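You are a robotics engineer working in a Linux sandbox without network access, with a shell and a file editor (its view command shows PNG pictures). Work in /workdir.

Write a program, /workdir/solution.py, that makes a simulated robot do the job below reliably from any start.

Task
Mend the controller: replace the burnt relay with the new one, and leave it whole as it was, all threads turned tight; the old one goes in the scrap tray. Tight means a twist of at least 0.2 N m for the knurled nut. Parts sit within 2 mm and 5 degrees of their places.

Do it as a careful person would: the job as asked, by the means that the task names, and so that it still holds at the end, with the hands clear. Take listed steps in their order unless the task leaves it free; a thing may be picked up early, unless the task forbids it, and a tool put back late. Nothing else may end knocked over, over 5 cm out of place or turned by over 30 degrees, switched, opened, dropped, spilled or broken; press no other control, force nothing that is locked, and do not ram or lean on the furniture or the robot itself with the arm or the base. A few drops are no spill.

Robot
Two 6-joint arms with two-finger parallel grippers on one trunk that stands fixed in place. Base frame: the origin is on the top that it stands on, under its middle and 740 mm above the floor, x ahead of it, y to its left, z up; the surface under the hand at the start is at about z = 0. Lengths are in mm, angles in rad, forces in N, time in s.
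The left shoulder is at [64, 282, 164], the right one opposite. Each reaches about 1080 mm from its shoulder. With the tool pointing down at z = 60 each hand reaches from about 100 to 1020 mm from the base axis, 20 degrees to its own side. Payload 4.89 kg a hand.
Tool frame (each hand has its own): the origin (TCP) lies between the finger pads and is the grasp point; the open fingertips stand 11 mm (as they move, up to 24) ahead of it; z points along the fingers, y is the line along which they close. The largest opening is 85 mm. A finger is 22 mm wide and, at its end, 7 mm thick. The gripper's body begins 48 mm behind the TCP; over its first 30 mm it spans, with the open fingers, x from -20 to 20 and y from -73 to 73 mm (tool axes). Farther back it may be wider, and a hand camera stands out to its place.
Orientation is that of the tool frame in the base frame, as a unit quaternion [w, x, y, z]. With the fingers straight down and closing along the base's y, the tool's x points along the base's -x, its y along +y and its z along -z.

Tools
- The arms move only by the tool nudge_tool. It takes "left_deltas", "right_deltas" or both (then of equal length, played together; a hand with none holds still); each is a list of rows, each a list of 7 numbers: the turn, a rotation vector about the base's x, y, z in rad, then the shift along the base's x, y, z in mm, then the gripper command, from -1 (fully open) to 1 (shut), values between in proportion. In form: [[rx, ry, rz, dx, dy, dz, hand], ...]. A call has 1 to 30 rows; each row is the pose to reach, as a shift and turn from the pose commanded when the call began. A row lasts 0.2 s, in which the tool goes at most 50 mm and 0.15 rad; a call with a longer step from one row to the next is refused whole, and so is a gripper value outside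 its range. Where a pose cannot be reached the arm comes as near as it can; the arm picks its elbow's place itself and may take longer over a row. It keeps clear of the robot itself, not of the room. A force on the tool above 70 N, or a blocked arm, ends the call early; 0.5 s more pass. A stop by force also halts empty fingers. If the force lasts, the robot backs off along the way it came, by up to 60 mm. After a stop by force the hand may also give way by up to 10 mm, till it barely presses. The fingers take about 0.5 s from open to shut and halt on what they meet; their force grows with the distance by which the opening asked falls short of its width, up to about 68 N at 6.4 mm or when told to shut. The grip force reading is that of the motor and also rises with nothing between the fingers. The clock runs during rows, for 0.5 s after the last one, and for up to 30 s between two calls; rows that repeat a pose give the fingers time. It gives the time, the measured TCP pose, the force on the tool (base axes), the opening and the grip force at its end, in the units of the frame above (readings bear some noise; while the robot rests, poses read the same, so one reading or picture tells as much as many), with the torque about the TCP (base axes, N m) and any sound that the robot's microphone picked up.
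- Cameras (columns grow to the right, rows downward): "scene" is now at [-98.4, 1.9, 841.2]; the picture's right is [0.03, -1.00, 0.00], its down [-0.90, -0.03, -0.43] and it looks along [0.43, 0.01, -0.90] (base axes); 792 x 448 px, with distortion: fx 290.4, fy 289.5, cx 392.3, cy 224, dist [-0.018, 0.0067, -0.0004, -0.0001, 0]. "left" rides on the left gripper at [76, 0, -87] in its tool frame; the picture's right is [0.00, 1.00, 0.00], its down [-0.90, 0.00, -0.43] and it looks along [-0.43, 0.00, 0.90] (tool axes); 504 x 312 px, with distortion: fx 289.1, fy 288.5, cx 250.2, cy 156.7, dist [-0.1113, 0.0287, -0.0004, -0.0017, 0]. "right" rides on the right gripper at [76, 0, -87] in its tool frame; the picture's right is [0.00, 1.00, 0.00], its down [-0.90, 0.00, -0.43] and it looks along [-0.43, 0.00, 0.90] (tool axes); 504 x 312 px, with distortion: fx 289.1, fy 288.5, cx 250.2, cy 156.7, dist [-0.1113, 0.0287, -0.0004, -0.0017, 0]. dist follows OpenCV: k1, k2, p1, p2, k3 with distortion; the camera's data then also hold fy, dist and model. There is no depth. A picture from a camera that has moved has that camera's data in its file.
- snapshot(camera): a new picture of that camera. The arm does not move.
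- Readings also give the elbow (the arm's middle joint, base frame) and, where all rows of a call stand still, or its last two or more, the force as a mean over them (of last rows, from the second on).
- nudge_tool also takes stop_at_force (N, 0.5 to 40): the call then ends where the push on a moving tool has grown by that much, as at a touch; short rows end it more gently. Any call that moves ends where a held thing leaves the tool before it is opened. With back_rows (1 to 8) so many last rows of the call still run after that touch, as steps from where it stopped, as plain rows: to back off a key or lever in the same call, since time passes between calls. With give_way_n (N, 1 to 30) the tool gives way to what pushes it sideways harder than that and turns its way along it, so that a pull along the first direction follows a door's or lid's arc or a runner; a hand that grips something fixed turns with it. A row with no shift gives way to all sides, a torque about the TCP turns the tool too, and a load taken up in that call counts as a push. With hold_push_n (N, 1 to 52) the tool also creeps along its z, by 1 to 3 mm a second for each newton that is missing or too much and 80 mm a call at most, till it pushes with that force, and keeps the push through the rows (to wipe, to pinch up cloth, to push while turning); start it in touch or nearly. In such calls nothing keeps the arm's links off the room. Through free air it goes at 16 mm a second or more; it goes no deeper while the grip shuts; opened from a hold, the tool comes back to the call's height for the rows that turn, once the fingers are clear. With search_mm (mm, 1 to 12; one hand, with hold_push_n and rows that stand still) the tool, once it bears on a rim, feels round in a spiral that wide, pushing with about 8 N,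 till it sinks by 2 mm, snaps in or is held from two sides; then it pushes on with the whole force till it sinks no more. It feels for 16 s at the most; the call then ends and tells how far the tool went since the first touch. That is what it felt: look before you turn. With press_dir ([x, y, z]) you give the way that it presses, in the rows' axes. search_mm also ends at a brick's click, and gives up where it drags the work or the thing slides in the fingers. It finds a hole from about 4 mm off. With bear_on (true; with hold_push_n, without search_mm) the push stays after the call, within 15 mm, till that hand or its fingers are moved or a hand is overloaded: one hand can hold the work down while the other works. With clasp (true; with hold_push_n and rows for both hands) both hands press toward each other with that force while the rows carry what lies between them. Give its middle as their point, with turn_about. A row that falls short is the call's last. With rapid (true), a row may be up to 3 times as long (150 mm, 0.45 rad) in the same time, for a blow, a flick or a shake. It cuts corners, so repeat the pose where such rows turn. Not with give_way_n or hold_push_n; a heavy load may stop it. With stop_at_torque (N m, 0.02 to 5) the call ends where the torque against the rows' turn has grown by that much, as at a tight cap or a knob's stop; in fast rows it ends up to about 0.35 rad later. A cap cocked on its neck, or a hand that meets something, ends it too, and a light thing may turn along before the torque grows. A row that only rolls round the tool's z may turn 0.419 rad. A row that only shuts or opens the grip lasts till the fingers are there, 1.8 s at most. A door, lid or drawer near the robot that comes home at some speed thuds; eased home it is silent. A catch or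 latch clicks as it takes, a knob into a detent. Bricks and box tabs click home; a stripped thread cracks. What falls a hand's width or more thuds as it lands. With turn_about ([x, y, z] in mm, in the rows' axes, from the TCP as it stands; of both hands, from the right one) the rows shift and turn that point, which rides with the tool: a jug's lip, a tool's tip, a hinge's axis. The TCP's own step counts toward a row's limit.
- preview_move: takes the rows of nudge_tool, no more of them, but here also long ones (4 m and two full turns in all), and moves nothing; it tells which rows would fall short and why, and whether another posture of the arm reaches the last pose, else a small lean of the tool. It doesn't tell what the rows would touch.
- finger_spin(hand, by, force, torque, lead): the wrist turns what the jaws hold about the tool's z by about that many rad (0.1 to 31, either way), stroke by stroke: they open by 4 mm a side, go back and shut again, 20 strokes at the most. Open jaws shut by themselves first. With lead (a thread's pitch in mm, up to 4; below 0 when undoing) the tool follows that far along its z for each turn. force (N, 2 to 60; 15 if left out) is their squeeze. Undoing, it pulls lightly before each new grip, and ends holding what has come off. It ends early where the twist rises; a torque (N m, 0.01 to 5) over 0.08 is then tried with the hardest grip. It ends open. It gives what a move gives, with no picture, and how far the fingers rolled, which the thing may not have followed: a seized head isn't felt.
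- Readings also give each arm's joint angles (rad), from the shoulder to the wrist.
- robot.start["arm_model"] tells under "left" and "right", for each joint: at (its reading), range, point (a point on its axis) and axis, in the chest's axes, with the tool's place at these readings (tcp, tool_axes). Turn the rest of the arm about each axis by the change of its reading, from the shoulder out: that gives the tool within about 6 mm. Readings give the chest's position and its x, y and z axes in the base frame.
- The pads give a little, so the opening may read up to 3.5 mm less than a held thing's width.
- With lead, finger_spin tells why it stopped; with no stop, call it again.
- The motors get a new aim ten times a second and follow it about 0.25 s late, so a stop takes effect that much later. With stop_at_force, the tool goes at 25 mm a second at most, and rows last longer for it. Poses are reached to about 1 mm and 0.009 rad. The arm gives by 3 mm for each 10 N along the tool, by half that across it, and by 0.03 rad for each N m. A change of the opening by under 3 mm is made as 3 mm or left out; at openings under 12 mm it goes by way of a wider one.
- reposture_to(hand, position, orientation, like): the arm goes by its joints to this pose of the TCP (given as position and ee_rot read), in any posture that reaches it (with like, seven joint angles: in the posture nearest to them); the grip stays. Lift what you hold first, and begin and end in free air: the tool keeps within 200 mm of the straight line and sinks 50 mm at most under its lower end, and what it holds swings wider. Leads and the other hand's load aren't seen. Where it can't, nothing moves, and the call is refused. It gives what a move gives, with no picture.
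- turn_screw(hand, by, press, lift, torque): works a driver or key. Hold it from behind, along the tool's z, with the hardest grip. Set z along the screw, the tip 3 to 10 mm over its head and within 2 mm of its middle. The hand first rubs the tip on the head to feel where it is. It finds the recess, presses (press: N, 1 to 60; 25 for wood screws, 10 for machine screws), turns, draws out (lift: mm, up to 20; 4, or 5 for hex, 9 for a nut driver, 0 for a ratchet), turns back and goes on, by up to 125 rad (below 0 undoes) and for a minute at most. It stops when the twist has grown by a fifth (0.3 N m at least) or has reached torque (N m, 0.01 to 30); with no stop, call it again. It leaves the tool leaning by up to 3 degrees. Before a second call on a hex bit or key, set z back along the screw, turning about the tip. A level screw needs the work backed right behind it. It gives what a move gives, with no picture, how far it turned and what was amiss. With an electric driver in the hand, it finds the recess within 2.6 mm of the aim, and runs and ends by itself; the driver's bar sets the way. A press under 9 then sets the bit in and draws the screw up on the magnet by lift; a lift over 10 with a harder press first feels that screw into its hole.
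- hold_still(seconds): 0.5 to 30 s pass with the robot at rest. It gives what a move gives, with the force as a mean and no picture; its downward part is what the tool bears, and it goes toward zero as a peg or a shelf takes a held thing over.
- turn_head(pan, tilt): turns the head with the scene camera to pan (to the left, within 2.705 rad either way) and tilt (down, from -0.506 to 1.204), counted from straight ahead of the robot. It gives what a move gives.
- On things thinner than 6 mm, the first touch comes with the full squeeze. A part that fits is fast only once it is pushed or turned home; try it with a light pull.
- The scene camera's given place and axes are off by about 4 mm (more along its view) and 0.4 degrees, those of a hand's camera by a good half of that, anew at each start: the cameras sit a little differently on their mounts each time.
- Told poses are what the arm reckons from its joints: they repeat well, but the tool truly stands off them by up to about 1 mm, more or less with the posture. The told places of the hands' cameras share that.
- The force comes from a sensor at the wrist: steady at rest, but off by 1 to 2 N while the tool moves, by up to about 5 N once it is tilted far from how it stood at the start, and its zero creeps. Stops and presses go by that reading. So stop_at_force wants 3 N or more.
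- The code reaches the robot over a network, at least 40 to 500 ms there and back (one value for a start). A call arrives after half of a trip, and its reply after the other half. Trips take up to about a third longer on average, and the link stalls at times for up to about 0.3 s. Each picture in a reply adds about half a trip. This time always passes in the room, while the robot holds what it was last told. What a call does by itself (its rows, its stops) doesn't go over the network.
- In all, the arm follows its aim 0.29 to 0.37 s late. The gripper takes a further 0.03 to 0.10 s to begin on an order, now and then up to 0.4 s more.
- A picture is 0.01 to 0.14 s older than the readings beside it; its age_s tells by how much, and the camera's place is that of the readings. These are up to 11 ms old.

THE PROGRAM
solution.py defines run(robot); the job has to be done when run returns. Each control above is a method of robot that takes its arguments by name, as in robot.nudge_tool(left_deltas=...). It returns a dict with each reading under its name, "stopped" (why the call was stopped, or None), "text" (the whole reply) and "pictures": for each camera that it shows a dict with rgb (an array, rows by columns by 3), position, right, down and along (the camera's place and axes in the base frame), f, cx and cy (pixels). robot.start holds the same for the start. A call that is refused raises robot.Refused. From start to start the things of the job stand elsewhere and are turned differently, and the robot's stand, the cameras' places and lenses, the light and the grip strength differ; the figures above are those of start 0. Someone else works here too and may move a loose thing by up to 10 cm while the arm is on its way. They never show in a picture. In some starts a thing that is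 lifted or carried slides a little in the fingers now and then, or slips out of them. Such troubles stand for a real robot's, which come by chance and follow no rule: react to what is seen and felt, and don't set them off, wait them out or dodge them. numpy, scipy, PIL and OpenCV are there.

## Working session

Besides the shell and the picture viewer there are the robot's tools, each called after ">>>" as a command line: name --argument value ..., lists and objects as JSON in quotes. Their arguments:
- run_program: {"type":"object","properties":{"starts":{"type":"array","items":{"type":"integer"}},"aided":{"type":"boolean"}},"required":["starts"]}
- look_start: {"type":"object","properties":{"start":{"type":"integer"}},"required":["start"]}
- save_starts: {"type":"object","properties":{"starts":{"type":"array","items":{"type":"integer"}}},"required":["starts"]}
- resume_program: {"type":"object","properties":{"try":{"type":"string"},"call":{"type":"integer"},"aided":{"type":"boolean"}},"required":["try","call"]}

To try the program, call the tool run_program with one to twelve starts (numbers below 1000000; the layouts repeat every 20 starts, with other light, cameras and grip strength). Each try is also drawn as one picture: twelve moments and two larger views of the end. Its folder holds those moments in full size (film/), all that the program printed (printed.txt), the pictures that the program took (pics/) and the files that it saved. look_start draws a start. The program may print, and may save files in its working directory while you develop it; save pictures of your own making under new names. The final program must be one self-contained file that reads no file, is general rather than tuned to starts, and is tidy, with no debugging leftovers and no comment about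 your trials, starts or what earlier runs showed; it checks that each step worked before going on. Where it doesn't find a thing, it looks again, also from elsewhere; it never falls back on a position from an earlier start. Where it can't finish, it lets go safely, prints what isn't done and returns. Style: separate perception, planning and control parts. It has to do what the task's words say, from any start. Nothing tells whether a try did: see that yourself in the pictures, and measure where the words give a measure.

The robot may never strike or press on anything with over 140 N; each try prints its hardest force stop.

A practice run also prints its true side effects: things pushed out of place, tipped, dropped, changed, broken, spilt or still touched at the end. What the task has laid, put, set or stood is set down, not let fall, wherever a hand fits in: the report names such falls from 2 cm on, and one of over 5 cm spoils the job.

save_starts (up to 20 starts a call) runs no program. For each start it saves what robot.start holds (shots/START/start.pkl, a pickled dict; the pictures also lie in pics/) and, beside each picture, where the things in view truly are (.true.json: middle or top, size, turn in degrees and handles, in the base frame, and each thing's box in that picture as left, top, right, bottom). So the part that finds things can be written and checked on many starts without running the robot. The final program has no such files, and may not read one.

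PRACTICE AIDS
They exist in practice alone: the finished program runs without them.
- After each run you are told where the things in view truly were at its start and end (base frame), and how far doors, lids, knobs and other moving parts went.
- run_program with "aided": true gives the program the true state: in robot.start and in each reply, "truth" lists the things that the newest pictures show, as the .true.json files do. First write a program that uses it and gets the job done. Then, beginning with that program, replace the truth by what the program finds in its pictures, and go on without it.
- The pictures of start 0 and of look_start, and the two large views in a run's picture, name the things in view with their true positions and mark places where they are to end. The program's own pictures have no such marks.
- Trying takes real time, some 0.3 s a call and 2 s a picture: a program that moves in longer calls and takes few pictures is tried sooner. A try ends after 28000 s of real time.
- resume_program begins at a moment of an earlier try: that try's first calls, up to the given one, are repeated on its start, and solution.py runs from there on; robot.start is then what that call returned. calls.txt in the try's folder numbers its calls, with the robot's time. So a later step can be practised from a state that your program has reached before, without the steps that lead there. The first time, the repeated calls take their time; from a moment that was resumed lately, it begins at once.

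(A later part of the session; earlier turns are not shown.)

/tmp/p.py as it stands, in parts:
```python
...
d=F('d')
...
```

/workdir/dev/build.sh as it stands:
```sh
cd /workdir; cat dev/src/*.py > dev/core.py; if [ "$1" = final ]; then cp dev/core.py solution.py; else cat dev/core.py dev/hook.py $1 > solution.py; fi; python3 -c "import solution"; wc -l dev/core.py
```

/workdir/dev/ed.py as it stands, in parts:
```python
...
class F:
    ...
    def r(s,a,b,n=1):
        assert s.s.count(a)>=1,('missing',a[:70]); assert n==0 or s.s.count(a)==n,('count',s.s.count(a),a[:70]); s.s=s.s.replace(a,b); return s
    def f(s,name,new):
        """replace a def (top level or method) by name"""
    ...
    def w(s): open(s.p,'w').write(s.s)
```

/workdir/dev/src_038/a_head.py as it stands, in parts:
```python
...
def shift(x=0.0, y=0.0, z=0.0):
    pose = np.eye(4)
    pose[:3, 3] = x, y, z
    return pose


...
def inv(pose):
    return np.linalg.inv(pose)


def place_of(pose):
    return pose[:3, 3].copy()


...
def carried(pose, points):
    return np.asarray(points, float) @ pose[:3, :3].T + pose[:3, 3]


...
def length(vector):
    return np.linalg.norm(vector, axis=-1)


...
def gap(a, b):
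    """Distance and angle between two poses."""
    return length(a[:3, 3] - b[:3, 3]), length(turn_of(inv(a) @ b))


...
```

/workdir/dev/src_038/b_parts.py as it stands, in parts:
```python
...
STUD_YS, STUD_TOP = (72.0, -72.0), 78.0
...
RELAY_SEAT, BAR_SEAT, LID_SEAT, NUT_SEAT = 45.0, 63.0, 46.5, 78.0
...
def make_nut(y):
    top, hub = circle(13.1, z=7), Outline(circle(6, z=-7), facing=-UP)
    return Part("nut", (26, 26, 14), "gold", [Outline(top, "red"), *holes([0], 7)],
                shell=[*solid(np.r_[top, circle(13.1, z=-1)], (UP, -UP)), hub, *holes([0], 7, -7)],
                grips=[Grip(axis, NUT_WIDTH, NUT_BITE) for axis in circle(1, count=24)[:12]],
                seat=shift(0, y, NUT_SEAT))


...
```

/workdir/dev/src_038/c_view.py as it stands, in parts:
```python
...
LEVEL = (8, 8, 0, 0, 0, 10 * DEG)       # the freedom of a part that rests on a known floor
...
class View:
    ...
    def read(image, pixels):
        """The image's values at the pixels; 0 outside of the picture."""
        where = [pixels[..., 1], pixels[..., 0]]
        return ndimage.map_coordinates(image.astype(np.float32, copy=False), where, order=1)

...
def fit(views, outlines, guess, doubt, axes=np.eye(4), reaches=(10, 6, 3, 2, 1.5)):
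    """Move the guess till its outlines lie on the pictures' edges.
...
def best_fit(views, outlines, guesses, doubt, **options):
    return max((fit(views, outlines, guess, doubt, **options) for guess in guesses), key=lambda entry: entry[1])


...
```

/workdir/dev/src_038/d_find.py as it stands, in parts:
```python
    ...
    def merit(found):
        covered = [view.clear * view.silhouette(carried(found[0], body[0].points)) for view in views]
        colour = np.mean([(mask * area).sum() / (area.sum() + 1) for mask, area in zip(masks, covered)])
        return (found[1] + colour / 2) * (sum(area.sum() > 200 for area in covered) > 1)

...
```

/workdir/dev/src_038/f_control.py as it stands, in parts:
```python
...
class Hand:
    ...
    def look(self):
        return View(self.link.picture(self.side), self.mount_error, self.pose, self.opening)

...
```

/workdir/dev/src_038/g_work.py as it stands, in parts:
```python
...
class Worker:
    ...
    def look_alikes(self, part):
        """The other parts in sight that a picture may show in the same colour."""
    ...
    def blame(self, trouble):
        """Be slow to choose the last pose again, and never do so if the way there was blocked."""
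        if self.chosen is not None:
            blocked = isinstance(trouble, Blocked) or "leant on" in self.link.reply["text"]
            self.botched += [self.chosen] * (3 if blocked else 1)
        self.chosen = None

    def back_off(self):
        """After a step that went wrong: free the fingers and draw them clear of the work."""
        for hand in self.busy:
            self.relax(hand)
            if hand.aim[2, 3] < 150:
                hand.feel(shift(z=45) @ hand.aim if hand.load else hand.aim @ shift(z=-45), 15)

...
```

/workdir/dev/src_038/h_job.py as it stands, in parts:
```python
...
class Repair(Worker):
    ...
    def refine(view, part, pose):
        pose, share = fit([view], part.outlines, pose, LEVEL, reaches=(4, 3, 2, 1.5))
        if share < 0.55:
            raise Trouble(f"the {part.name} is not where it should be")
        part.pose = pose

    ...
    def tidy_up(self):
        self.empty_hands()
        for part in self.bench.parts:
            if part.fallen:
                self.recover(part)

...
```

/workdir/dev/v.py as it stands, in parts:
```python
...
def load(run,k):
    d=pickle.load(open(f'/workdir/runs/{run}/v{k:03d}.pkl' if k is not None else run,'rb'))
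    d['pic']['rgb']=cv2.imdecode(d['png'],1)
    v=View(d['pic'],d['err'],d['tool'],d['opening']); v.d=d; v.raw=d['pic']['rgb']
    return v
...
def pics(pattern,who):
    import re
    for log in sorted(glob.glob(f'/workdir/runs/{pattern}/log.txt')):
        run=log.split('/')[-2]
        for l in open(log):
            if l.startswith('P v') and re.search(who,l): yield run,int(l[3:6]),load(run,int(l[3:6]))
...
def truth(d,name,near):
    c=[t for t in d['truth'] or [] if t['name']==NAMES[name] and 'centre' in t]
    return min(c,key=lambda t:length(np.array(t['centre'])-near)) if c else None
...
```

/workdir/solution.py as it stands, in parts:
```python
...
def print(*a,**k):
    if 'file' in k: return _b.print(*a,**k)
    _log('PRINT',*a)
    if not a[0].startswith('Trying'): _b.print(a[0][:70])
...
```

```bash
cd /workdir; W=150 dev/L 038_start78 "STEP take_off_nut" 0 34 1; cat dev/hook.py | head -70; head -c 1500 runs/038_start78/calls.txt; ls runs/038_start78 | head -20
```

```text
STEP take_off_nut 116.7 cpu 7
C 123.0 travel<reach_for_nut<unscrew l [305.2 172.3 170.1] e [-0.3 0.1 0.1] F [0.8 -0.5 0.2] w 36.9 
C 127.8 travel<reach_for_nut<unscrew l [268.5 81.4 141.7] e [-1.1 0.6 -0.] F [-0.2 0.1 1.2] w 36.9 
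P v018 left reach_for_nut<unscrew<take_off_nut
 fit refine [270.4 81.1 78.] r[0. 0. -0.1] 1.00
C 130.2 settle<reach_for_nut<unscrew l [269.7 81.6 113.1] e [-0.7 0.5 0.4] F [-0.5 -0.3 0.5] w 36.9 
C 132.1 feel<reach_for_nut<unscrew l [269.4 81.7 97.3] e [-1. 0.6 0.6] F [-0.3 0. 0.4] w 36.9 
C 133.7 settle<reach_for_nut<unscrew l [269.4 81.7 97.5] e [-1. 0.6 0.8] F [-0.5 -0.1 0.9] w 36.9 
C 135.1 set_opening<unscrew<take_off_nut l [269.4 81.5 97.6] e [-1. 0.4 0.9] F [-1.5 -0.1 1.6] w 25.5 
C 139.8 roll<unscrew<take_off_nut l [269.8 81.1 98.1] e [-0.6 0. -1.5] F [0.3 -2.1 -3.6] w 25.5 
C 141.9 unscrew<take_off_nut l [270.1 81.4 96.9] e [-0.3 0.3 -0.7] F [-0.6 -0.2 -2.3] w 25.5 
C 144.6 set_opening<unscrew<take_off_nut l [270.2 81.6 95.5] e [-0.2 0.5 -2.1] F [-0.5 -0.8 -0.1] w 37.2 
C 149.1 roll<unscrew<take_off_nut l [269.8 81.3 97.6] e [-0.6 0.2 -0.] F [-0.9 0. 0.4] w 37.2 
C 150.5 set_opening<unscrew<take_off_nut l [269.7 81.3 97.6] e [-0.7 0.2 -0.] F [-1.2 -0.2 1.1] w 25.5 
C 155.2 roll<unscrew<take_off_nut l [269.7 81.2 98.3] e [-0.7 0.1 -2.2] F [-2.5 -0.9 -1.1] w 25.5 
P v019 left note_load<unscrew<take_off_nut
 find_gripped nut [2.1 -0.5 16.5] d[1.7 -0.5 0.]
C 157.7 unscrew<take_off_nut l [269.7 80.4 100.7] e [-0.7 -0.7 -3.8] F [-0.2 -7.5 -12.4] w 25.5 
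C 159.1 unscrew<take_off_nut l [269.8 80.6 99.4] e [-0.6 -0.5 -1.1] F [-2.3 -3.4 -5.8] w 25.5 
C 160.3 unscrew<take_off_nut l [269.8 81.7 97.5] e [-0.6 0.6 -1.] F [-2.1 -0.3 -2.9] w 25.5 
C 161.8 set_opening<unscrew<take_off_nut l [270.2 81.6 98.6] e [-0.2 0.5 0.1] F [-0.5 -0.4 -0.2] w 35.9 
C 166.2 roll<unscrew<take_off_nut l [270.1 81.5 98.8] e [-0.3 0.4 0.3] F [-0.4 0.7 0.5] w 35.9 
C 167.7 set_opening<unscrew<take_off_nut l [270. 81.5 98.9] e [-0.4 0.4 0.4] F [-0.2 0. 0.9] w 25.5 
C 172.3 roll<unscrew<take_off_nut l [269.7 81.4 99.5] e [-0.7 0.3 -2.] F [0.3 -0.9 -3.1] w 25.5 
C 173.5 unscrew<take_off_nut l [269.7 81.4 99.4] e [-0.7 0.3 -0.1] F [-0.6 1.2 0.] w 25.5 
C 175.0 set_opening<unscrew<take_off_nut l [269.7 81.4 99.4] e [-0.7 0.3 -0.1] F [0.2 -0.1 0.1] w 36.4 
C 179.4 roll<unscrew<take_off_nut l [269.5 81.3 99.3] e [-0.9 0.2 -0.2] F [-0.5 0. 0.2] w 36.4 
C 180.9 set_opening<unscrew<take_off_nut l [269.6 81.4 99.3] e [-0.8 0.3 -0.2] F [-0.4 0.8 0.6] w 25.5 
C 185.5 roll<unscrew<take_off_nut l [269.5 81.3 100.3] e [-0.9 0.2 -2.1] F [-0.3 -1.7 -4.1] w 26.0 
C 186.8 unscrew<take_off_nut l [269.5 81.4 100.2] e [-0.9 0.3 -0.2] F [-0.2 0.6 0.1] w 26.0 
C 188.2 set_opening<unscrew<take_off_nut l [269.4 81.4 100.2] e [-1. 0.3 -0.2] F [-0.4 -0.9 0.6] w 36.4 


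# ---------------- dev hook ----------------
import pickle as _pk, sys as _sys, traceback as _tb, time as _time
np.set_printoptions(precision=1,suppress=True,linewidth=250)
_S=dict(n=0,f=None,truth=None,k=0,job=None)
def _log(*a): print(*a,file=_S['f'],flush=True)
def _who():
    f=_sys._getframe(2); o=[]
    while f:
        if f.f_code.co_name not in('call','play','move','go','<genexpr>','<lambda>','attempt','run','_call','_pic','w') and f.f_globals is globals(): o.append(f.f_code.co_name)
        f=f.f_back
    return '<'.join([x for x in o if x not in('look','look_from')][:3])
def _P(T): return 'None' if T is None else '%s r%s'%(place_of(T),turn_of(T)/DEG)
_call0=Link.call
def _call(self,name,**a):
    try: return _call0(self,name,**a)
    finally:
        r=self.reply; h=self.hands[0 if 'left_deltas' in a or a.get('hand')=='left' else 1]
        ex=[l for l in r['text'].split('\n') if not l.startswith(('time','left_','right_','chest','head pan')) and 'joints allow' not in l]
        _log('C %.1f'%r['time'],_who(),h.side[0],place_of(h.pose),'e',place_of(h.pose)-place_of(h.aim),'F',h.force,'w',h.opening,' | '.join(ex)[:130])
Link.call=_call
_pic0=Link.picture
def _pic(self,camera):
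    r=self.robot.snapshot(camera=camera); _S['k']+=1; _S['truth']=r.get('truth')
    h=self.hands[0 if camera!='right' else 1]; pic=r['pictures'][camera]
    _pk.dump(dict(pic={**pic,'rgb':None},png=cv2.imencode('.png',np.asarray(pic['rgb']))[1],tool=None if camera=='scene' else h.pose,opening=h.opening,err=None if camera=='scene' else h.mount_error,truth=r.get('truth'),who=_who(),load=h.load and h.load.name,load_pose=h.load_pose,controller=_S['job'].bench.controller,map=cv2.imencode('.png',_S['job'].bench.unknown.astype(np.uint16))[1],parts=[(p.name,p.pose,p.fitted,p.fallen) for p in _S['job'].bench.parts]),open('v%03d.pkl'%_S['k'],'wb'))
    _log('P v%03d'%_S['k'],camera,_who())
    tr=[t for t in r.get('truth') or [] if t['name'] not in('capacitor','heat sink','parts bin','leaflet','tray')]
    for t in tr:
        s=' '.join(str(v) for k,v in t.items() if k not in('size','box','boxes'))
        if s not in _S.setdefault('seen',set()): _S['seen'].add(s); _log('   T',s)
    return pic
Link.picture=_pic
def _wrap(name,fmt):
    f=globals()[name]
    def w(*a,**k):
        r=f(*a,**k); s=fmt(a,r)
        if s: _log('  ',name,s)
        return r
    globals()[name]=w
_wrap('find',lambda a,r:a[1].name+' '+_P(r))
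_wrap('find_gripped',lambda a,r:'%s %s d%s'%(a[1].name,place_of(r),place_of(r)-place_of(a[2])))
_wrap('find_carried',lambda a,r:'%s d%s dr%s at %s'%(a[1].name,place_of(r)-place_of(a[2]),turn_of(r@inv(a[2]))/DEG,place_of(a[0].tool@r)))
class _R:
    def __init__(s,r): s._r=r
    def __getattr__(s,n): return getattr(s._r,n)
    def preview_move(s,**k):
        try: r=s._r.preview_move(**k)
        except s._r.Refused as e: _log('  PREVIEW refused',str(e)[:150]); raise
        if 'fall short' in r['text']: _log('  PREVIEW',len(list(k.values())[0]),np.array(list(k.values())[0][-1]),r['text'][:200].replace('\n',' '))
        return r
_wrap('fit',lambda a,r:(_sys._getframe(2).f_code.co_name not in('fit_camera_mount','find_relay','find_level','best_fit','find_gripped','find_carried','<listcomp>','<genexpr>')) and '%s %s %.2f'%(_sys._getframe(2).f_code.co_name,_P(r[0]),r[1]))
_wrap('fit_camera_mount',lambda a,r:'%s %s %.2f'%(_P(r[0]),_P(r[1]),r[2]))
_wrap('find_anyhow',lambda a,r:a[1].name+' '+_P(r)+('' if r is None else ' tilt %.0f'%(np.arccos(r[2,2].clip(-1,1))/DEG)))
_att0=attempt
def attempt(job,step):
    _S['job']=job; _log('STEP',getattr(step,'func',step).__name__,job.link.reply['time'],'cpu %.0f'%_time.process_time()); return _att0(job,step)
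import builtins as _b
def print(*a,**k):
    if 'file' in k: return _b.print(*a,**k)
    _log('PRINT',*a)
    if not a[0].startswith('Trying'): _b.print(a[0][:70])
_T0=Trouble.__init__
def _ti(self,*a): _log('TROUBLE',*a); _T0(self,*a)
Trouble.__init__=_ti
_run0=run
def run(robot):
    _S['f']=open('log.txt','w'); _run0(_R(robot)); _log('END',_S['job'].link.reply['time'])
    _pk.dump(_S['job'].bench.unknown,open('map.pkl','wb'))
1 2.8 s nudge_tool
2 6.8 s nudge_tool
3 7.2 s snapshot
4 12.4 s nudge_tool
5 17.7 s nudge_tool
6 18.1 s snapshot
7 21.4 s nudge_tool
8 21.8 s snapshot
9 25.6 s nudge_tool
10 26.1 s snapshot
11 29.9 s nudge_tool
12 30.4 s snapshot
13 32.4 s nudge_tool
14 32.9 s snapshot
15 35.2 s preview_move
16 38.5 s nudge_tool
17 38.9 s snapshot
18 39.8 s preview_move
19 44.7 s nudge_tool
20 45.1 s snapshot
21 50.0 s nudge_tool
22 50.4 s snapshot
23 51.8 s preview_move
24 56.5 s nudge_tool
25 56.9 s snapshot
26 58.2 s preview_move
27 61.4 s nudge_tool
28 61.9 s snapshot
29 62.9 s preview_move
30 64.8 s nudge_tool
31 66.8 s nudge_tool
32 68.9 s nudge_tool
33 69.3 s snapshot
34 71.2 s nudge_tool
35 71.9 s preview_move
36 72.3 s preview_move
37 76.0 s nudge_tool
38 76.4 s snapshot
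39 78.0 s nudge_tool
40 79.9 s nudge_tool
41 82.0 s nudge_tool
42 83.4 s nudge_tool
43 85.3 s nudge_tool
44 85.7 s preview_move
45 88.4 s nudge_tool
46 88.8 s snapshot
47 89.8 s preview_move
48 91.7 s nudge_tool
49 93.7 s nudge_tool
50 95.2 s nudge_tool
51 95.6 s snapshot
52 97.5 s nudge_tool
53 98.0 s preview_move
54 98.5 s preview_move
55 102.9 s nudge_tool
56 103.3 s snapshot
57 104.9 s nudge_tool
58 106.7 s nudge_tool
59 108.9 s nudge_tool
60 110.4 s nudge_tool
61 112.4 s nudge_tool
62 113.0 s preview_move
63 116.7 s nudge_tool
64 117.1 s snapshot
65 123.0 s nudge_tool
66 127.8 s nudge_tool
67 128.3 s snapshot
68 130.2 s nudge_tool
69 132.1 s nudge_tool
70 133.7 s nudge_tool
71 135.1 s nudge_tool
72 139.8 s nudgecalls.txt
film
film.png
log.txt
map.pkl
pics
printed.txt
solution.py
v001.pkl
v002.pkl
v003.pkl
v004.pkl
v005.pkl
v006.pkl
v007.pkl
v008.pkl
v009.pkl
v010.pkl
v011.pkl
v012.pkl
```

```bash
cd /workdir; cat > /tmp/probe.py <<'EOF'
import numpy as np
def run(robot):
    def show(tag,r): print(tag,r['time'],r['left_joint angles'],r['left_position'],[l for l in r['text'].split('\n') if not l.startswith(('time','left_','right_','chest','head pan'))])
    show('start',robot.start)
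    print(robot.start.get('arm_model',{}).get('left',{}).get('range'))
    for z,g in ((-2,1-2*17.5/85),(0,1-2*36.5/85)):
        show('m',robot.nudge_tool(left_deltas=[[0,0,0,0,0,z,g]]))
EOF
cp /tmp/probe.py solution.py; python - <<'EOF'
import pickle
s=pickle.load(open('/workdir/shots/0/start.pkl','rb')); print(s['arm_model']['left']['range'])
EOF
```

```text
[[-2.96706, 2.96706], [-1.65806, 1.95477], [0.0, 0.0], [0.03491, 2.86234], [-1.15192, 4.76475], [-2.96706, 2.96706], [-3.05433, 3.05433]]
```

>>> resume_program --try "038_start78" --call 72 --aided true

```text
start 78: the program ran to its end; ended at 144 s after 2 calls; force stops 0; side effects: none; picture: runs/039_start78/film.png
truly, at the start (base frame, mm): finned lid middle [270.0, 10.0, 56.0], turned -90.0 degrees; new relay middle [379.0, 95.0, 14.0], turned 175.0 degrees; knurled nut middle [270.0, 82.0, 78.0], turned -90.0 degrees; knurled nut middle [270.0, -62.0, 78.0], turned -90.0 degrees; scrap tray top [346.0, -263.0, 4.0], turned -63.0 degrees; leaflet middle [547.0, 73.0, 133.0], turned -87.0 degrees; heat sink middle [560.0, -356.0, 14.0], turned -91.0 degrees; parts bin middle [590.0, -355.0, 35.0], turned -91.0 degrees; heat sink middle [619.0, -355.0, 14.0], turned -92.0 degrees; scrap tray middle [346.0, -263.0, 11.0], turned -63.0 degrees; capacitor middle [545.0, -478.0, 23.0], turned -88.0 degrees; controller base middle [270.0, 10.0, 44.0], turned -90.0 degrees; capacitor middle [588.0, -479.0, 23.0], turned -87.0 degrees; parts bin middle [590.0, -500.0, 35.0], turned -88.0 degrees; capacitor middle [547.0, -524.0, 23.0], turned -90.0 degrees; capacitor middle [590.0, -524.0, 23.0], turned -88.0 degrees
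truly, at the end (base frame, mm): finned lid middle [270.0, 10.0, 55.0], turned -90.0 degrees; knurled nut middle [270.0, 82.0, 78.0], turned -153.0 degrees; knurled nut middle [270.0, -62.0, 78.0], turned -90.0 degrees; scrap tray top [346.0, -263.0, 4.0], turned -63.0 degrees; controller base middle [270.0, 10.0, 44.0], turned -90.0 degrees; leaflet middle [547.0, 73.0, 133.0], turned -87.0 degrees; capacitor middle [547.0, -524.0, 23.0], turned -90.0 degrees; capacitor middle [545.0, -478.0, 23.0], turned -88.0 degrees; capacitor middle [590.0, -524.0, 23.0], turned -88.0 degrees; scrap tray middle [346.0, -263.0, 11.0], turned -63.0 degrees; capacitor middle [588.0, -479.0, 23.0], turned -87.0 degrees; parts bin middle [590.0, -500.0, 35.0], turned -88.0 degrees; heat sink middle [560.0, -356.0, 14.0], turned -91.0 degrees; parts bin middle [590.0, -355.0, 35.0], turned -91.0 degrees; heat sink middle [619.0, -355.0, 14.0], turned -92.0 degrees
start 139.8 [0.674, -0.066, 0.0, 2.323, 2.258, 1.571, 2.883] [270.1, 81.0, 98.0] ["left joints allow a turn about the tool's z of: [5.934, -0.175]"]
[[-2.96706, 2.96706], [-1.65806, 1.95477], [0.0, 0.0], [0.03491, 2.86234], [-1.15192, 4.76475], [-2.96706, 2.96706], [-3.05433, 3.05433]]
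m 141.9 [0.672, -0.065, 0.0, 2.325, 2.26, 1.569, 2.885] [269.9, 81.5, 96.9] ["left joints allow a turn about the tool's z of: [5.934, -0.175]"]
m 144.2 [0.675, -0.07, 0.0, 2.327, 2.265, 1.574, 2.889] [270.0, 81.3, 97.9] ["left joints allow a turn about the tool's z of: [5.934, -0.175]"]
```

```bash
cd /workdir; KEEP=1 W=130 dev/L 038_start78 "STEP take_off_nut" 0 150 1 | grep -E "T knurled|roll<uns.*w 2|TROUBLE|refine|STEP" | head -50
```

```text
STEP take_off_nut 116.7 cpu 7
 fit refine [270.4 81.1 78.] r[0. 0. -0.1] 1.00
C 139.8 roll<unscrew<take_off_nut l [269.8 81.1 98.1] e [-0.6 0. -1.5] F [0.3 -2.1 -3.6] w 25.5 
C 155.2 roll<unscrew<take_off_nut l [269.7 81.2 98.3] e [-0.7 0.1 -2.2] F [-2.5 -0.9 -1.1] w 25.5 
 T knurled nut [270.0, 82.0, 80.0] -151.0 1 [73.0, 87.0]
 T knurled nut [270.0, -62.0, 79.0] -90.0 1 [71.0, 86.0]
C 172.3 roll<unscrew<take_off_nut l [269.7 81.4 99.5] e [-0.7 0.3 -2.] F [0.3 -0.9 -3.1] w 25.5 
C 185.5 roll<unscrew<take_off_nut l [269.5 81.3 100.3] e [-0.9 0.2 -2.1] F [-0.3 -1.7 -4.1] w 26.0 
C 198.7 roll<unscrew<take_off_nut l [269.8 81.4 101.2] e [-0.6 0.3 -2.1] F [-0.4 -0.7 -3.4] w 26.0 
C 211.9 roll<unscrew<take_off_nut l [269.7 81.6 102.2] e [-0.7 0.5 -2.] F [-3.2 -0.1 -4.8] w 26.0 
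C 225.2 roll<unscrew<take_off_nut l [269.7 81.5 103.] e [-0.7 0.4 -2.1] F [-1.5 0.3 -3.3] w 26.0 
C 238.6 roll<unscrew<take_off_nut l [269.6 81.4 103.9] e [-0.8 0.3 -1.8] F [-2.9 -1.5 -3.3] w 26.0 
C 251.8 roll<unscrew<take_off_nut l [269.4 81.4 103.8] e [-1. 0.3 -1.9] F [-3.4 -0.3 -4.3] w 25.5 
C 265.0 roll<unscrew<take_off_nut l [269.2 81.5 103.9] e [-1.2 0.4 -1.8] F [-0.2 -0.1 -6.] w 25.5 
C 278.2 roll<unscrew<take_off_nut l [269.5 81.3 103.7] e [-0.9 0.2 -2.] F [-2.9 0.2 -3.9] w 25.5 
C 291.4 roll<unscrew<take_off_nut l [269.8 81.3 104.3] e [-0.6 0.2 -1.4] F [-2.5 -1.2 -4.7] w 25.2 
TROUBLE the nut does not come off
 T knurled nut [270.0, 82.0, 78.0] -130.0 0 [71.0, 85.0]
 fit refine [273.5 79.9 85.] r[0. 0. 0.2] 0.82
C 315.0 roll<unscrew<take_off_nut l [270.1 81.7 103.6] e [-3.4 1.8 -2.1] F [-8.3 3.7 -3.] w 25.2 
C 329.1 roll<unscrew<take_off_nut l [272.1 79.5 104.9] e [-1.4 -0.4 -0.8] F [-4. -4.8 -2.4] w 25.2 
 T knurled nut [271.0, 82.0, 80.0] -98.0 0 [73.0, 87.0]
 T knurled nut [271.0, -62.0, 79.0] -90.0 0 [72.0, 86.0]
C 346.7 roll<unscrew<take_off_nut l [272. 79.2 104.3] e [-1.5 -0.7 -1.4] F [-3.4 -6.7 -2.6] w 25.2 
C 360.4 roll<unscrew<take_off_nut l [271.9 79.4 104.6] e [-1.6 -0.5 -1.1] F [-3.9 -4.9 -2.4] w 25.2 
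C 374.1 roll<unscrew<take_off_nut l [271.8 79.5 104.6] e [-1.7 -0.4 -1.1] F [-3.8 -3.8 -2.1] w 25.2 
C 387.6 roll<unscrew<take_off_nut l [271.8 79.4 104.4] e [-1.7 -0.5 -1.3] F [-3.4 -4.5 -2.] w 25.2 
 T knurled nut [270.0, 82.0, 83.0] 142.0 0 [76.0, 90.0]
C 405.4 roll<unscrew<take_off_nut l [271.6 79.1 104.5] e [-1.9 -0.8 -1.2] F [-4.7 -4.5 -3.1] w 25.2 
C 419.1 roll<unscrew<take_off_nut l [272.2 79.3 105.4] e [-1.3 -0.6 -0.3] F [-3.9 -3.2 0.] w 25.2 
 T knurled nut [271.0, 83.0, 86.0] 83.0 1 [79.0, 93.0]
 T knurled nut [268.0, 182.0, 32.0] 82.0 1 [25.0, 39.0]
STEP take_off_nut 435.4 cpu 8
```

```bash
cd /workdir; grep -n -E " (180.9|194.[0-9]) s" runs/038_start78/calls.txt; cat > solution.py <<'EOF'
import numpy as np
def run(robot):
    def show(tag,r):
        t=robot.snapshot(camera='left')['truth']
        print(tag,r['time'],r['left_joint angles'][-1],r['left_position'],r['left_moment'],r['left_gripper_width'],r['left_finger_force'],[(x['centre'],x['yaw']) for x in t if x['name']=='knurled nut'][:1])
    show('start',robot.start)
    g=1-2*17.5/85
    for k in range(4):
        show('m',robot.nudge_tool(left_deltas=[[0,0,0.35*n,0,0,0.05*n,g] for n in range(1,5)]))
EOF
```

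```text
89:89 180.9 s nudge_tool
94:94 194.1 s nudge_tool
```

>>> resume_program --try "038_start78" --call 94 --aided true

```text
start 78: the program ran to its end; ended at 205 s after 9 calls; force stops 0; side effects: cu nut0 is still touched; picture: runs/040_start78/film.png
truly, at the start (base frame, mm): finned lid middle [270.0, 10.0, 56.0], turned -90.0 degrees; new relay middle [379.0, 95.0, 14.0], turned 175.0 degrees; knurled nut middle [270.0, 82.0, 78.0], turned -90.0 degrees; knurled nut middle [270.0, -62.0, 78.0], turned -90.0 degrees; scrap tray top [346.0, -263.0, 4.0], turned -63.0 degrees; leaflet middle [547.0, 73.0, 133.0], turned -87.0 degrees; heat sink middle [560.0, -356.0, 14.0], turned -91.0 degrees; parts bin middle [590.0, -355.0, 35.0], turned -91.0 degrees; heat sink middle [619.0, -355.0, 14.0], turned -92.0 degrees; scrap tray middle [346.0, -263.0, 11.0], turned -63.0 degrees; capacitor middle [545.0, -478.0, 23.0], turned -88.0 degrees; controller base middle [270.0, 10.0, 44.0], turned -90.0 degrees; capacitor middle [588.0, -479.0, 23.0], turned -87.0 degrees; parts bin middle [590.0, -500.0, 35.0], turned -88.0 degrees; capacitor middle [547.0, -524.0, 23.0], turned -90.0 degrees; capacitor middle [590.0, -524.0, 23.0], turned -88.0 degrees
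truly, at the end (base frame, mm): finned lid middle [270.0, 10.0, 55.0], turned -90.0 degrees; knurled nut middle [270.0, 82.0, 78.0], turned -144.0 degrees; knurled nut middle [270.0, -62.0, 78.0], turned -90.0 degrees; scrap tray top [346.0, -263.0, 4.0], turned -63.0 degrees; controller base middle [270.0, 10.0, 44.0], turned -90.0 degrees; leaflet middle [547.0, 73.0, 133.0], turned -87.0 degrees; capacitor middle [547.0, -524.0, 23.0], turned -90.0 degrees; capacitor middle [545.0, -478.0, 23.0], turned -88.0 degrees; capacitor middle [590.0, -524.0, 23.0], turned -88.0 degrees; scrap tray middle [346.0, -263.0, 11.0], turned -63.0 degrees; capacitor middle [588.0, -479.0, 23.0], turned -87.0 degrees; parts bin middle [590.0, -500.0, 35.0], turned -88.0 degrees; heat sink middle [560.0, -356.0, 14.0], turned -91.0 degrees; parts bin middle [590.0, -355.0, 35.0], turned -91.0 degrees; heat sink middle [619.0, -355.0, 14.0], turned -92.0 degrees
start 194.1 -2.88 [270.1, 81.1, 100.5] [-0.22, 0.05, 0.01] 26.0 51.1 [([270.0, 82.0, 78.0], -148.0)]
m 196.6 -1.503 [269.7, 81.3, 100.2] [0.02, 0.0, -0.46] 25.5 51.0 [([270.0, 82.0, 78.0], -147.0)]
m 199.0 -0.093 [269.7, 81.2, 100.4] [0.08, -0.13, -0.15] 25.2 49.0 [([270.0, 82.0, 78.0], -146.0)]
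m 201.5 1.304 [269.9, 81.3, 100.7] [0.12, -0.07, -0.25] 26.0 51.2 [([270.0, 82.0, 78.0], -145.0)]
m 204.0 2.698 [269.8, 80.9, 100.9] [0.0, 0.0, -0.52] 25.5 49.6 [([270.0, 82.0, 78.0], -145.0)]
```

```bash
cd /workdir; cat > solution.py <<'EOF'
import numpy as np
def run(robot):
    def show(tag,r):
        t=robot.snapshot(camera='left')['truth']
        print(tag,r['time'],r['left_joint angles'][-1],r['left_position'],r['left_moment'],r['left_wrist_force'],r['left_gripper_width'],r['left_finger_force'],[(x['centre'],x['yaw']) for x in t if x['name']=='knurled nut'][:1])
    show('start',robot.start)
    g=1-2*17.5/85
    for k in range(5):
        show('m',robot.nudge_tool(left_deltas=[[0,0,0.384*n,0,0,0.061*n,g] for n in range(1,4)]))
EOF
```

```text
(no output)
```

>>> resume_program --try "038_start78" --call 71 --aided true

```text
start 78: the program ran to its end; ended at 147 s after 11 calls; force stops 0; side effects: cu nut0 is still touched; picture: runs/041_start78/film.png
truly, at the start (base frame, mm): finned lid middle [270.0, 10.0, 56.0], turned -90.0 degrees; new relay middle [379.0, 95.0, 14.0], turned 175.0 degrees; knurled nut middle [270.0, 82.0, 78.0], turned -90.0 degrees; knurled nut middle [270.0, -62.0, 78.0], turned -90.0 degrees; scrap tray top [346.0, -263.0, 4.0], turned -63.0 degrees; leaflet middle [547.0, 73.0, 133.0], turned -87.0 degrees; heat sink middle [560.0, -356.0, 14.0], turned -91.0 degrees; parts bin middle [590.0, -355.0, 35.0], turned -91.0 degrees; heat sink middle [619.0, -355.0, 14.0], turned -92.0 degrees; scrap tray middle [346.0, -263.0, 11.0], turned -63.0 degrees; capacitor middle [545.0, -478.0, 23.0], turned -88.0 degrees; controller base middle [270.0, 10.0, 44.0], turned -90.0 degrees; capacitor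 middle [588.0, -479.0, 23.0], turned -87.0 degrees; parts bin middle [590.0, -500.0, 35.0], turned -88.0 degrees; capacitor middle [547.0, -524.0, 23.0], turned -90.0 degrees; capacitor middle [590.0, -524.0, 23.0], turned -88.0 degrees
truly, at the end (base frame, mm): finned lid middle [270.0, 10.0, 56.0], turned -90.0 degrees; new relay middle [350.0, 300.0, 17.0], turned -126.0 degrees; knurled nut middle [270.0, 82.0, 79.0], turned -120.0 degrees; knurled nut middle [270.0, -62.0, 78.0], turned -90.0 degrees; scrap tray top [346.0, -263.0, 4.0], turned -63.0 degrees; controller base middle [270.0, 10.0, 44.0], turned -90.0 degrees; leaflet middle [547.0, 73.0, 133.0], turned -87.0 degrees; capacitor middle [547.0, -524.0, 23.0], turned -90.0 degrees; capacitor middle [545.0, -478.0, 23.0], turned -88.0 degrees; capacitor middle [590.0, -524.0, 23.0], turned -88.0 degrees; scrap tray middle [346.0, -263.0, 11.0], turned -63.0 degrees; capacitor middle [588.0, -479.0, 23.0], turned -87.0 degrees; parts bin middle [590.0, -500.0, 35.0], turned -88.0 degrees; heat sink middle [560.0, -356.0, 14.0], turned -91.0 degrees; parts bin middle [590.0, -355.0, 35.0], turned -91.0 degrees; heat sink middle [619.0, -355.0, 14.0], turned -92.0 degrees
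start 135.1 -2.883 [269.7, 81.4, 97.3] [-0.11, -0.16, 0.01] [-1.5, -0.1, 1.6] 25.5 50.9 [([270.0, 82.0, 78.0], -90.0)]
m 137.4 -1.735 [269.8, 80.9, 97.4] [-0.05, -0.06, -0.02] [-0.1, -2.5, 0.5] 25.5 51.5 [([270.0, 82.0, 79.0], -24.0)]
m 139.7 -0.579 [270.1, 81.0, 97.6] [-0.16, -0.01, -0.01] [0.4, -3.3, 0.4] 25.5 51.0 [([270.0, 82.0, 79.0], 42.0)]
m 141.9 0.565 [270.1, 81.4, 97.7] [0.08, -0.17, -0.02] [-0.2, -0.5, 0.4] 25.5 51.0 [([270.0, 82.0, 79.0], 108.0)]
m 144.2 1.717 [269.9, 81.9, 98.0] [0.01, -0.08, -0.01] [-1.0, 0.5, 1.4] 25.5 50.8 [([270.0, 82.0, 79.0], 173.0)]
m 146.4 2.876 [269.7, 81.9, 98.1] [-0.01, -0.09, 0.0] [-3.5, 0.1, 1.0] 25.5 50.9 [([270.0, 82.0, 79.0], -120.0)]
```

```bash
cd /workdir/dev; cat ed.py; cat > e28.py <<'EOF'
from ed import *
F('d').r('''        return (found[1] + colour / 2) * (sum(area.sum() > 200 for area in covered) > 1)
''','''        in_view = sum(area.sum() > 200 for area in covered) > 1
        return found[1] + colour / 2 if in_view and not is_one_of(others, part, found[0]) else 0
''').r('''    return found[0] if merit(found) > 0.92 else None''','''    return found[0] if merit(found) > (0.92 if part.colour == "grey" else 0.83) else None''').r('''def find_anyhow(views,''','''def is_one_of(others, part, pose):
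    """Whether what was taken for the part at this pose is rather a twin of it."""
    return any(other.size == part.size and gap(pose, other.pose)[0] < 13 for other in others)


def find_anyhow(views,''').w()
F('g').r('''        return any(other.size == part.size and gap(pose, other.pose)[0] < 13 for other in self.look_alikes(part))''','''        return is_one_of(self.look_alikes(part), part, pose)''').w()
F('h').r('''        self.refine(self.look(hand), nut, nut.pose)
        tool = self.over_nut''','''        view, pose = self.look(hand), nut.pose
        if pose[2, 3] > NUT_SEAT + 0.5:
            on_stud = [self.controller @ shift(y=min(STUD_YS, key=lambda y: abs(y - (inv(self.controller) @ pose)[1, 3])), z=NUT_SEAT + z) for z in (0, 3.5, 7)]
            pose, _ = best_fit([view], nut.outlines, on_stud, (0, 0, 3, 0, 0, 0), reaches=(4, 3, 2))
        self.refine(view, nut, pose)
        tool = self.over_nut''').w()
EOF
echo
```

```text
import re
class F:
    def __init__(s,n):
        import glob; s.p=glob.glob(f'/workdir/dev/src/{n}*.py')[0] if len(n)==1 else n; s.s=open(s.p).read()
    def r(s,a,b,n=1):
        assert s.s.count(a)>=1,('missing',a[:70]); assert n==0 or s.s.count(a)==n,('count',s.s.count(a),a[:70]); s.s=s.s.replace(a,b); return s
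    def f(s,name,new):
        """replace a def (top level or method) by name"""
        m=re.search(r'^( *)(@staticmethod\n *)?def %s\('%name,s.s,re.M); assert m,name
        ind=len(m.group(1)); lines=s.s[m.end():].split('\n'); n=1
        while n<len(lines) and (not lines[n].strip() or len(lines[n])-len(lines[n].lstrip())>ind): n+=1
        while not lines[n-1].strip(): n-=1
        end=m.end()+len('\n'.join(lines[:n]))+1
        if not new:
            while s.s[end:end+1]=='\n': end+=1
        s.s=s.s[:m.start()]+new.lstrip('\n')+s.s[end:]; return s
    def w(s): open(s.p,'w').write(s.s)
```

```bash
cd /workdir/dev; python - <<'EOF'
s=open('e28.py').read()
a=s.index("        if pose[2, 3] > NUT_SEAT + 0.5:"); b=s.index("            pose, _ = best_fit")
s=s[:a]+'''        if nut.fitted and pose[2, 3] > NUT_SEAT + 0.5:
            on_stud = [self.controller @ nut.seat @ shift(z=z) for z in (0, 3.5, 7)]
'''+s[b:]
open('e28.py','w').write(s)
EOF
python e28.py && bash build.sh && grep -n "P v.*reach_for_nut" ../runs/038_start78/log.txt; grep -n "reach_for_nut<screw_on" ../runs/0[23]*/log.txt | grep "P v" | head; cat > t30.py <<'EOF'
from v import *
for run,k,v in pics('038_start78','reach_for_nut|note_load<unscrew|screw_on$'):
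    c=v.d['controller']; y=min(STUD_YS,key=lambda y:length(carried(c,(0,y,0))[:2]-v.tool[:2,3])); nut=make_nut(y)
    pose,s=best_fit([v],nut.outlines,[c@nut.seat@shift(z=z) for z in (0,3.5,7)],(0,0,3,0,0,0),reaches=(4,3,2))
    p2,s2=fit([v],nut.outlines,pose,LEVEL,reaches=(4,3,2,1.5))
    print(k,v.d['who'],place_of(pose),round(s,2),place_of(p2),round(s2,2),truth(v.d,'nut',place_of(pose))['centre'])
EOF
python t30.py
```

```text
2068 dev/core.py
87:P v018 left reach_for_nut<unscrew<take_off_nut
164:P v020 left reach_for_nut<unscrew<take_off_nut
238:P v025 left reach_for_nut<unscrew<take_off_nut
18 reach_for_nut<unscrew<take_off_nut [269.6  80.8  76.9] 0.86 [269.9  81.3  76.9] 0.98 [270.0, 82.0, 78.0]
19 note_load<unscrew<take_off_nut [269.6  80.8  78.8] 0.44 [270.2  81.5  78.8] 0.95 [270.0, 82.0, 80.0]
20 reach_for_nut<unscrew<take_off_nut [269.6  80.8  76.8] 0.86 [269.9  81.4  76.8] 1.0 [270.0, 82.0, 78.0]
21 note_load<unscrew<take_off_nut [269.6  80.8  78.3] 0.42 [270.7  81.8  78.3] 0.95 [271.0, 82.0, 80.0]
22 note_load<unscrew<take_off_nut [269.6  80.8  82.2] 0.41 [270.5  81.8  82.2] 1.0 [270.0, 82.0, 83.0]
23 note_load<unscrew<take_off_nut [269.6  80.8  85.3] 0.41 [270.6  81.7  85.3] 0.95 [271.0, 83.0, 86.0]
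25 reach_for_nut<unscrew<take_off_nut [269.7 -63.2  78.1] 0.88 [270.  -62.8  78.1] 1.0 [270.0, -62.0, 78.0]
26 note_load<unscrew<take_off_nut [269.7 -63.2  86.9] 0.67 [270.2 -63.   86.9] 0.92 [270.0, -62.0, 87.0]
56 check_grip<start_nut<screw_on [269.3  80.9  74.4] 0.18 [270.3  80.9  74.4] 0.26 [269.0, 82.0, 99.0]
57 screw_on [269.3  80.9  77.7] 1.0 [269.3  80.9  77.7] 1.0 [270.0, 82.0, 78.0]
60 check_grip<start_nut<screw_on [269.9 -63.1  73.7] 0.26 [270.8 -62.8  73.7] 0.27 [270.0, -62.0, 99.0]
61 screw_on [269.9 -63.1  77.3] 0.84 [269.5 -63.3  77.3] 1.0 [270.0, -62.0, 78.0]
```

```bash
cd /workdir/dev; cat > e29.py <<'EOF'
from ed import *
F('h').f('attempt','''
def attempt(repair, step):
    """Do a step, starting it afresh from how things then lie when something goes wrong."""
    patience = 10
    while True:
        try:
            repair.tidy_up()
            return step()
        except Trouble as trouble:
            repair.blame(trouble)
            with contextlib.suppress(Trouble):
                repair.back_off()
            patience -= 5 if isinstance(trouble, Lost) else 1
            if patience <= 0:
                raise
            print(f"Trying again: {trouble}.")
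''').w()
EOF
python e29.py && bash build.sh; cd ..; KEEP=1 W=135 dev/L 038_start85 "TROUBLE the lid does not go" 200 0 | sed -n '/STEP put_back/,$p' | tail -n +1 | awk '/STEP put_back/{buf=""} {buf=buf $0 "\n"} END{printf "%s",buf}' | head -50
```

```text
2070 dev/core.py
STEP put_back 615.7 cpu 55
C 620.9 travel<pick<fetch l [489.5 560.8 135.7] e [-0.5 0.8 0.8] F [-0.2 0.2 0.9] w 50.7 
P v060 left pick<fetch<put_back
 find lid [490. 566.1 24.5] r[0. 0. -0.]
C 622.9 settle<grasp<pick l [490. 566.4 97.] e [0. 0.3 0.1] F [-0.4 0.2 0.6] w 50.7 
C 624.7 feel<grasp<pick l [490.2 566.7 74.9] e [0.2 0.6 0.] F [0. 0.4 0.6] w 50.7 
C 626.5 set_opening<close_on<grasp l [490. 566.7 75.] e [0. 0.6 0.1] F [-0.9 0.9 1.] w 35.9 
P v061 left note_load<close_on<grasp
 find_gripped lid [-0.3 0.2 50.5] d[-0.6 0.2 -0.]
C 628.1 feel<lift<pick l [489.8 566.5 87.1] e [-0.2 0.4 0.2] F [-0.2 0.6 -2.6] w 35.9 
C 635.0 travel<put_back l [318. 245.9 344.8] e [-0.6 0.5 -0.2] F [0.1 0.9 -1.6] w 35.9 
C 639.8 travel<put_back l [219.1 60.5 165.4] e [-0.3 0.7 0.4] F [-1. 0.1 -1.4] w 35.9 
P v062 left check_grip<thread_on_studs<put_back
 T finned lid [219.0, 54.0, 124.0] -90.0 0 [90.0, 158.0]
 find_carried lid d[0. 0.3 0.1] dr[0. 0. 0.] at [218.5 60.5 114.8]
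C 641.4 settle<thread_on_studs<put_back l [219.8 60.3 164.8] e [0.1 0.5 -0.2] F [-0.8 0. -1.2] w 35.9 
C 643.5 feel<thread_on_studs<put_back l [220. 60.4 142.] e [0. 0. 0.] F [-0.4 0.5 -0.7] w 35.9 TOUCH
C 645.3 feel<put_back l [219.5 59.5 165.7] e [-0.2 -0.3 0.6] F [-0.7 0.5 -2.2] w 35.9 
C 652.5 travel<set_aside<put_back l [369.9 479.6 97.4] e [-0.5 -0.1 0.3] F [-0.5 0.9 -0.5] w 35.9 
P v063 left check_grip<set_aside<put_back
 T finned lid [367.0, 474.0, 56.0] -120.0 1 [21.0, 91.0]
 find_carried lid d[-0. -0.3 -0.] dr[-0. 0. -0.] at [369.9 479.8 46.9]
C 653.8 set_down<set_aside<put_back l [369.8 479.6 97.5] e [-0.3 -0.3 0.4] F [-0.4 0.8 -0.5] w 35.9 
C 655.4 feel<lower_onto<set_down l [370. 479.5 80.7] e [-0.1 -0.4 0.7] F [-0.1 1.1 -1.] w 35.9 
C 657.3 feel<lower_onto<set_down l [370. 479.9 75.1] e [0. 0. 0.] F [0.1 0.7 -1.] w 35.9 TOUCH
C 658.5 set_opening<release<set_down l [370. 479.8 75.1] e [0. -0.1 0.] F [0. 0.9 0.8] w 48.1 
C 660.2 settle<release<set_down l [370.1 480.1 135.2] e [-0.2 -0.4 0.1] F [0.3 1.1 0.6] w 48.1 
C 666.2 travel<measure_base<put_back l [219.2 47.5 135.2] e [0. -0.3 0.2] F [-0.9 1.1 -0.1] w 85.3 
P v064 left measure_base<put_back
 T finned lid [366.0, 474.0, 34.0] -120.0 0 [0.0, 67.0]
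 fit measure_base [219.5 60.1 0.] r[0. 0. -0.] 0.79
TROUBLE the lid does not go over the studs
```

```bash
cd /workdir; KEEP=1 W=135 dev/L 038_start86 "TROUBLE the bar does not go" 200 0 | awk '/STEP put_back/{buf=""} {buf=buf $0 "\n"} END{printf "%s",buf}' | head -40
```

```text
STEP put_back 548.6 cpu 39
C 551.0 travel<pick<fetch l [169.8 121.6 85.5] e [-0.2 1.6 -0.] F [-0.3 -0.2 -0.3] w 33.2 
P v054 left pick<fetch<put_back
 find bar [169.7 120. 5.] r[0. 0. -0.2]
C 553.4 settle<grasp<pick l [169.9 121.4 47.2] e [0.2 1.4 -0.3] F [-0.6 0.3 0.5] w 33.2 
C 555.2 feel<grasp<pick l [169.6 121.6 25.7] e [-0.1 1.6 0.2] F [-0.6 0. 0.2] w 33.2 
C 556.4 set_opening<close_on<grasp l [169.6 121.6 25.8] e [-0.1 1.6 0.3] F [-0.6 -0.2 -0.5] w 18.1 
P v055 left note_load<close_on<grasp
 find_gripped bar [-1.9 -0.1 20.8] d[-0. -0.1 -0.]
C 558.0 feel<lift<pick l [170.1 121.4 37.8] e [0.4 1.4 0.3] F [0. 0.2 -0.9] w 18.1 
C 561.6 travel<put_back l [270.6 113.9 115.7] e [0.1 0.8 -0.1] F [-1.2 0.3 -0.6] w 18.1 
P v056 left check_grip<thread_on_studs<put_back
 T hold-down bar [271.0, 112.0, 95.0] -90.0 1 [89.0, 101.0]
 find_carried bar d[0.1 -0.3 -0.8] dr[-0. -0. -0.] at [270.4 112.6 95.6]
C 563.2 settle<thread_on_studs<put_back l [271.2 114.8 115.7] e [0.4 1.8 -0.1] F [-1.2 0.2 -0.9] w 18.1 
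C 564.6 feel<thread_on_studs<put_back l [271.5 114.4 105.3] e [0.7 1.4 0.3] F [-1. 0.3 0.1] w 18.1 
C 566.3 feel<thread_on_studs<put_back l [271.7 114.4 104.1] e [0. 0. 0.] F [-0.9 0.2 -0.4] w 18.1 TOUCH
C 567.9 settle<thread_on_studs<put_back l [270.4 113.4 110.6] e [-0.4 0.4 -0.4] F [-0.3 0.4 -0.7] w 18.1 
P v057 left check_grip<thread_on_studs<put_back
 T hold-down bar [270.0, 111.0, 90.0] -90.0 1 [84.0, 96.0]
 find_carried bar d[-0.1 -0. 0.2] dr[0. 0. -0.] at [269.9 111.9 90.3]
C 569.5 settle<thread_on_studs<put_back l [270.7 112.8 110.3] e [-1. -0.3 -0.7] F [-0.4 -0.1 -0.7] w 18.1 
C 570.7 feel<thread_on_studs<put_back l [271.3 113.2 105.4] e [-0.4 0.1 0.1] F [-0.7 0.7 0.5] w 18.1 
C 572.8 feel<thread_on_studs<put_back l [271.7 112.9 102.6] e [0. 0. 0.] F [-0.7 -0.2 0.] w 18.1 TOUCH
C 574.4 settle<thread_on_studs<put_back l [271.3 113.2 111.3] e [-0.4 0.1 0.] F [-1. 0.6 -1.3] w 18.1 
P v058 left check_grip<thread_on_studs<put_back
 T hold-down bar [272.0, 110.0, 91.0] -90.0 1 [85.0, 96.0]
 find_carried bar d[-0.1 0.3 0.] dr[-0. -0. -0.] at [271.3 111.2 91.]
C 576.0 settle<thread_on_studs<put_back l [270.9 113.9 111.2] e [-0.1 -0.1 -0.1] F [-0.4 0.8 -1.3] w 18.1 
C 577.3 feel<thread_on_studs<put_back l [270.7 114. 105.] e [-0.3 0. -0.3] F [-0.7 0.3 0.] w 18.1 
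C 579.3 feel<thread_on_studs<put_back l [270.4 113.8 102.6] e [0. 0. 0.] F [-1.3 0.2 0.5] w 18.1 TOUCH
C 580.9 settle<thread_on_studs<put_back l [271.1 114.7 111.7] e [0.1 0.7 0.4] F [-0.7 0.3 -0.8] w 18.1 
P v059 left check_grip<thread_on_studs<put_back
 T hold-down bar [271.0, 112.0, 91.0] -90.0 1 [86.0, 96.0]
 find_carried bar d[-0.2 -0. 0.4] dr[-0. 0. 0.] at [270.9 112.8 91.]
C 582.6 settle<thread_on_studs<put_back l [271.1 114.7 111.7] e [1. 0.5 0.4] F [-0.5 0.5 -0.9] w 18.1 
C 583.8 feel<thread_on_studs<put_back l [269.8 114.6 106.3] e [-0.3 0.4 0.6] F [-0.7 0.1 0.2] w 18.1 
C 586.0 feel<thread_on_studs<put_back l [270. 114.2 103.3] e [0. 0. 0.] F [-0.3 0. 0.3] w 18.1 TOUCH
C 587.6 settle<thread_on_studs<put_back l [269.8 114.5 111.9] e [-0.3 0.3 0.2] F [-0.9 0.1 -0.6] w 18.1 
P v060 left check_grip<thread_on_studs<put_back
```

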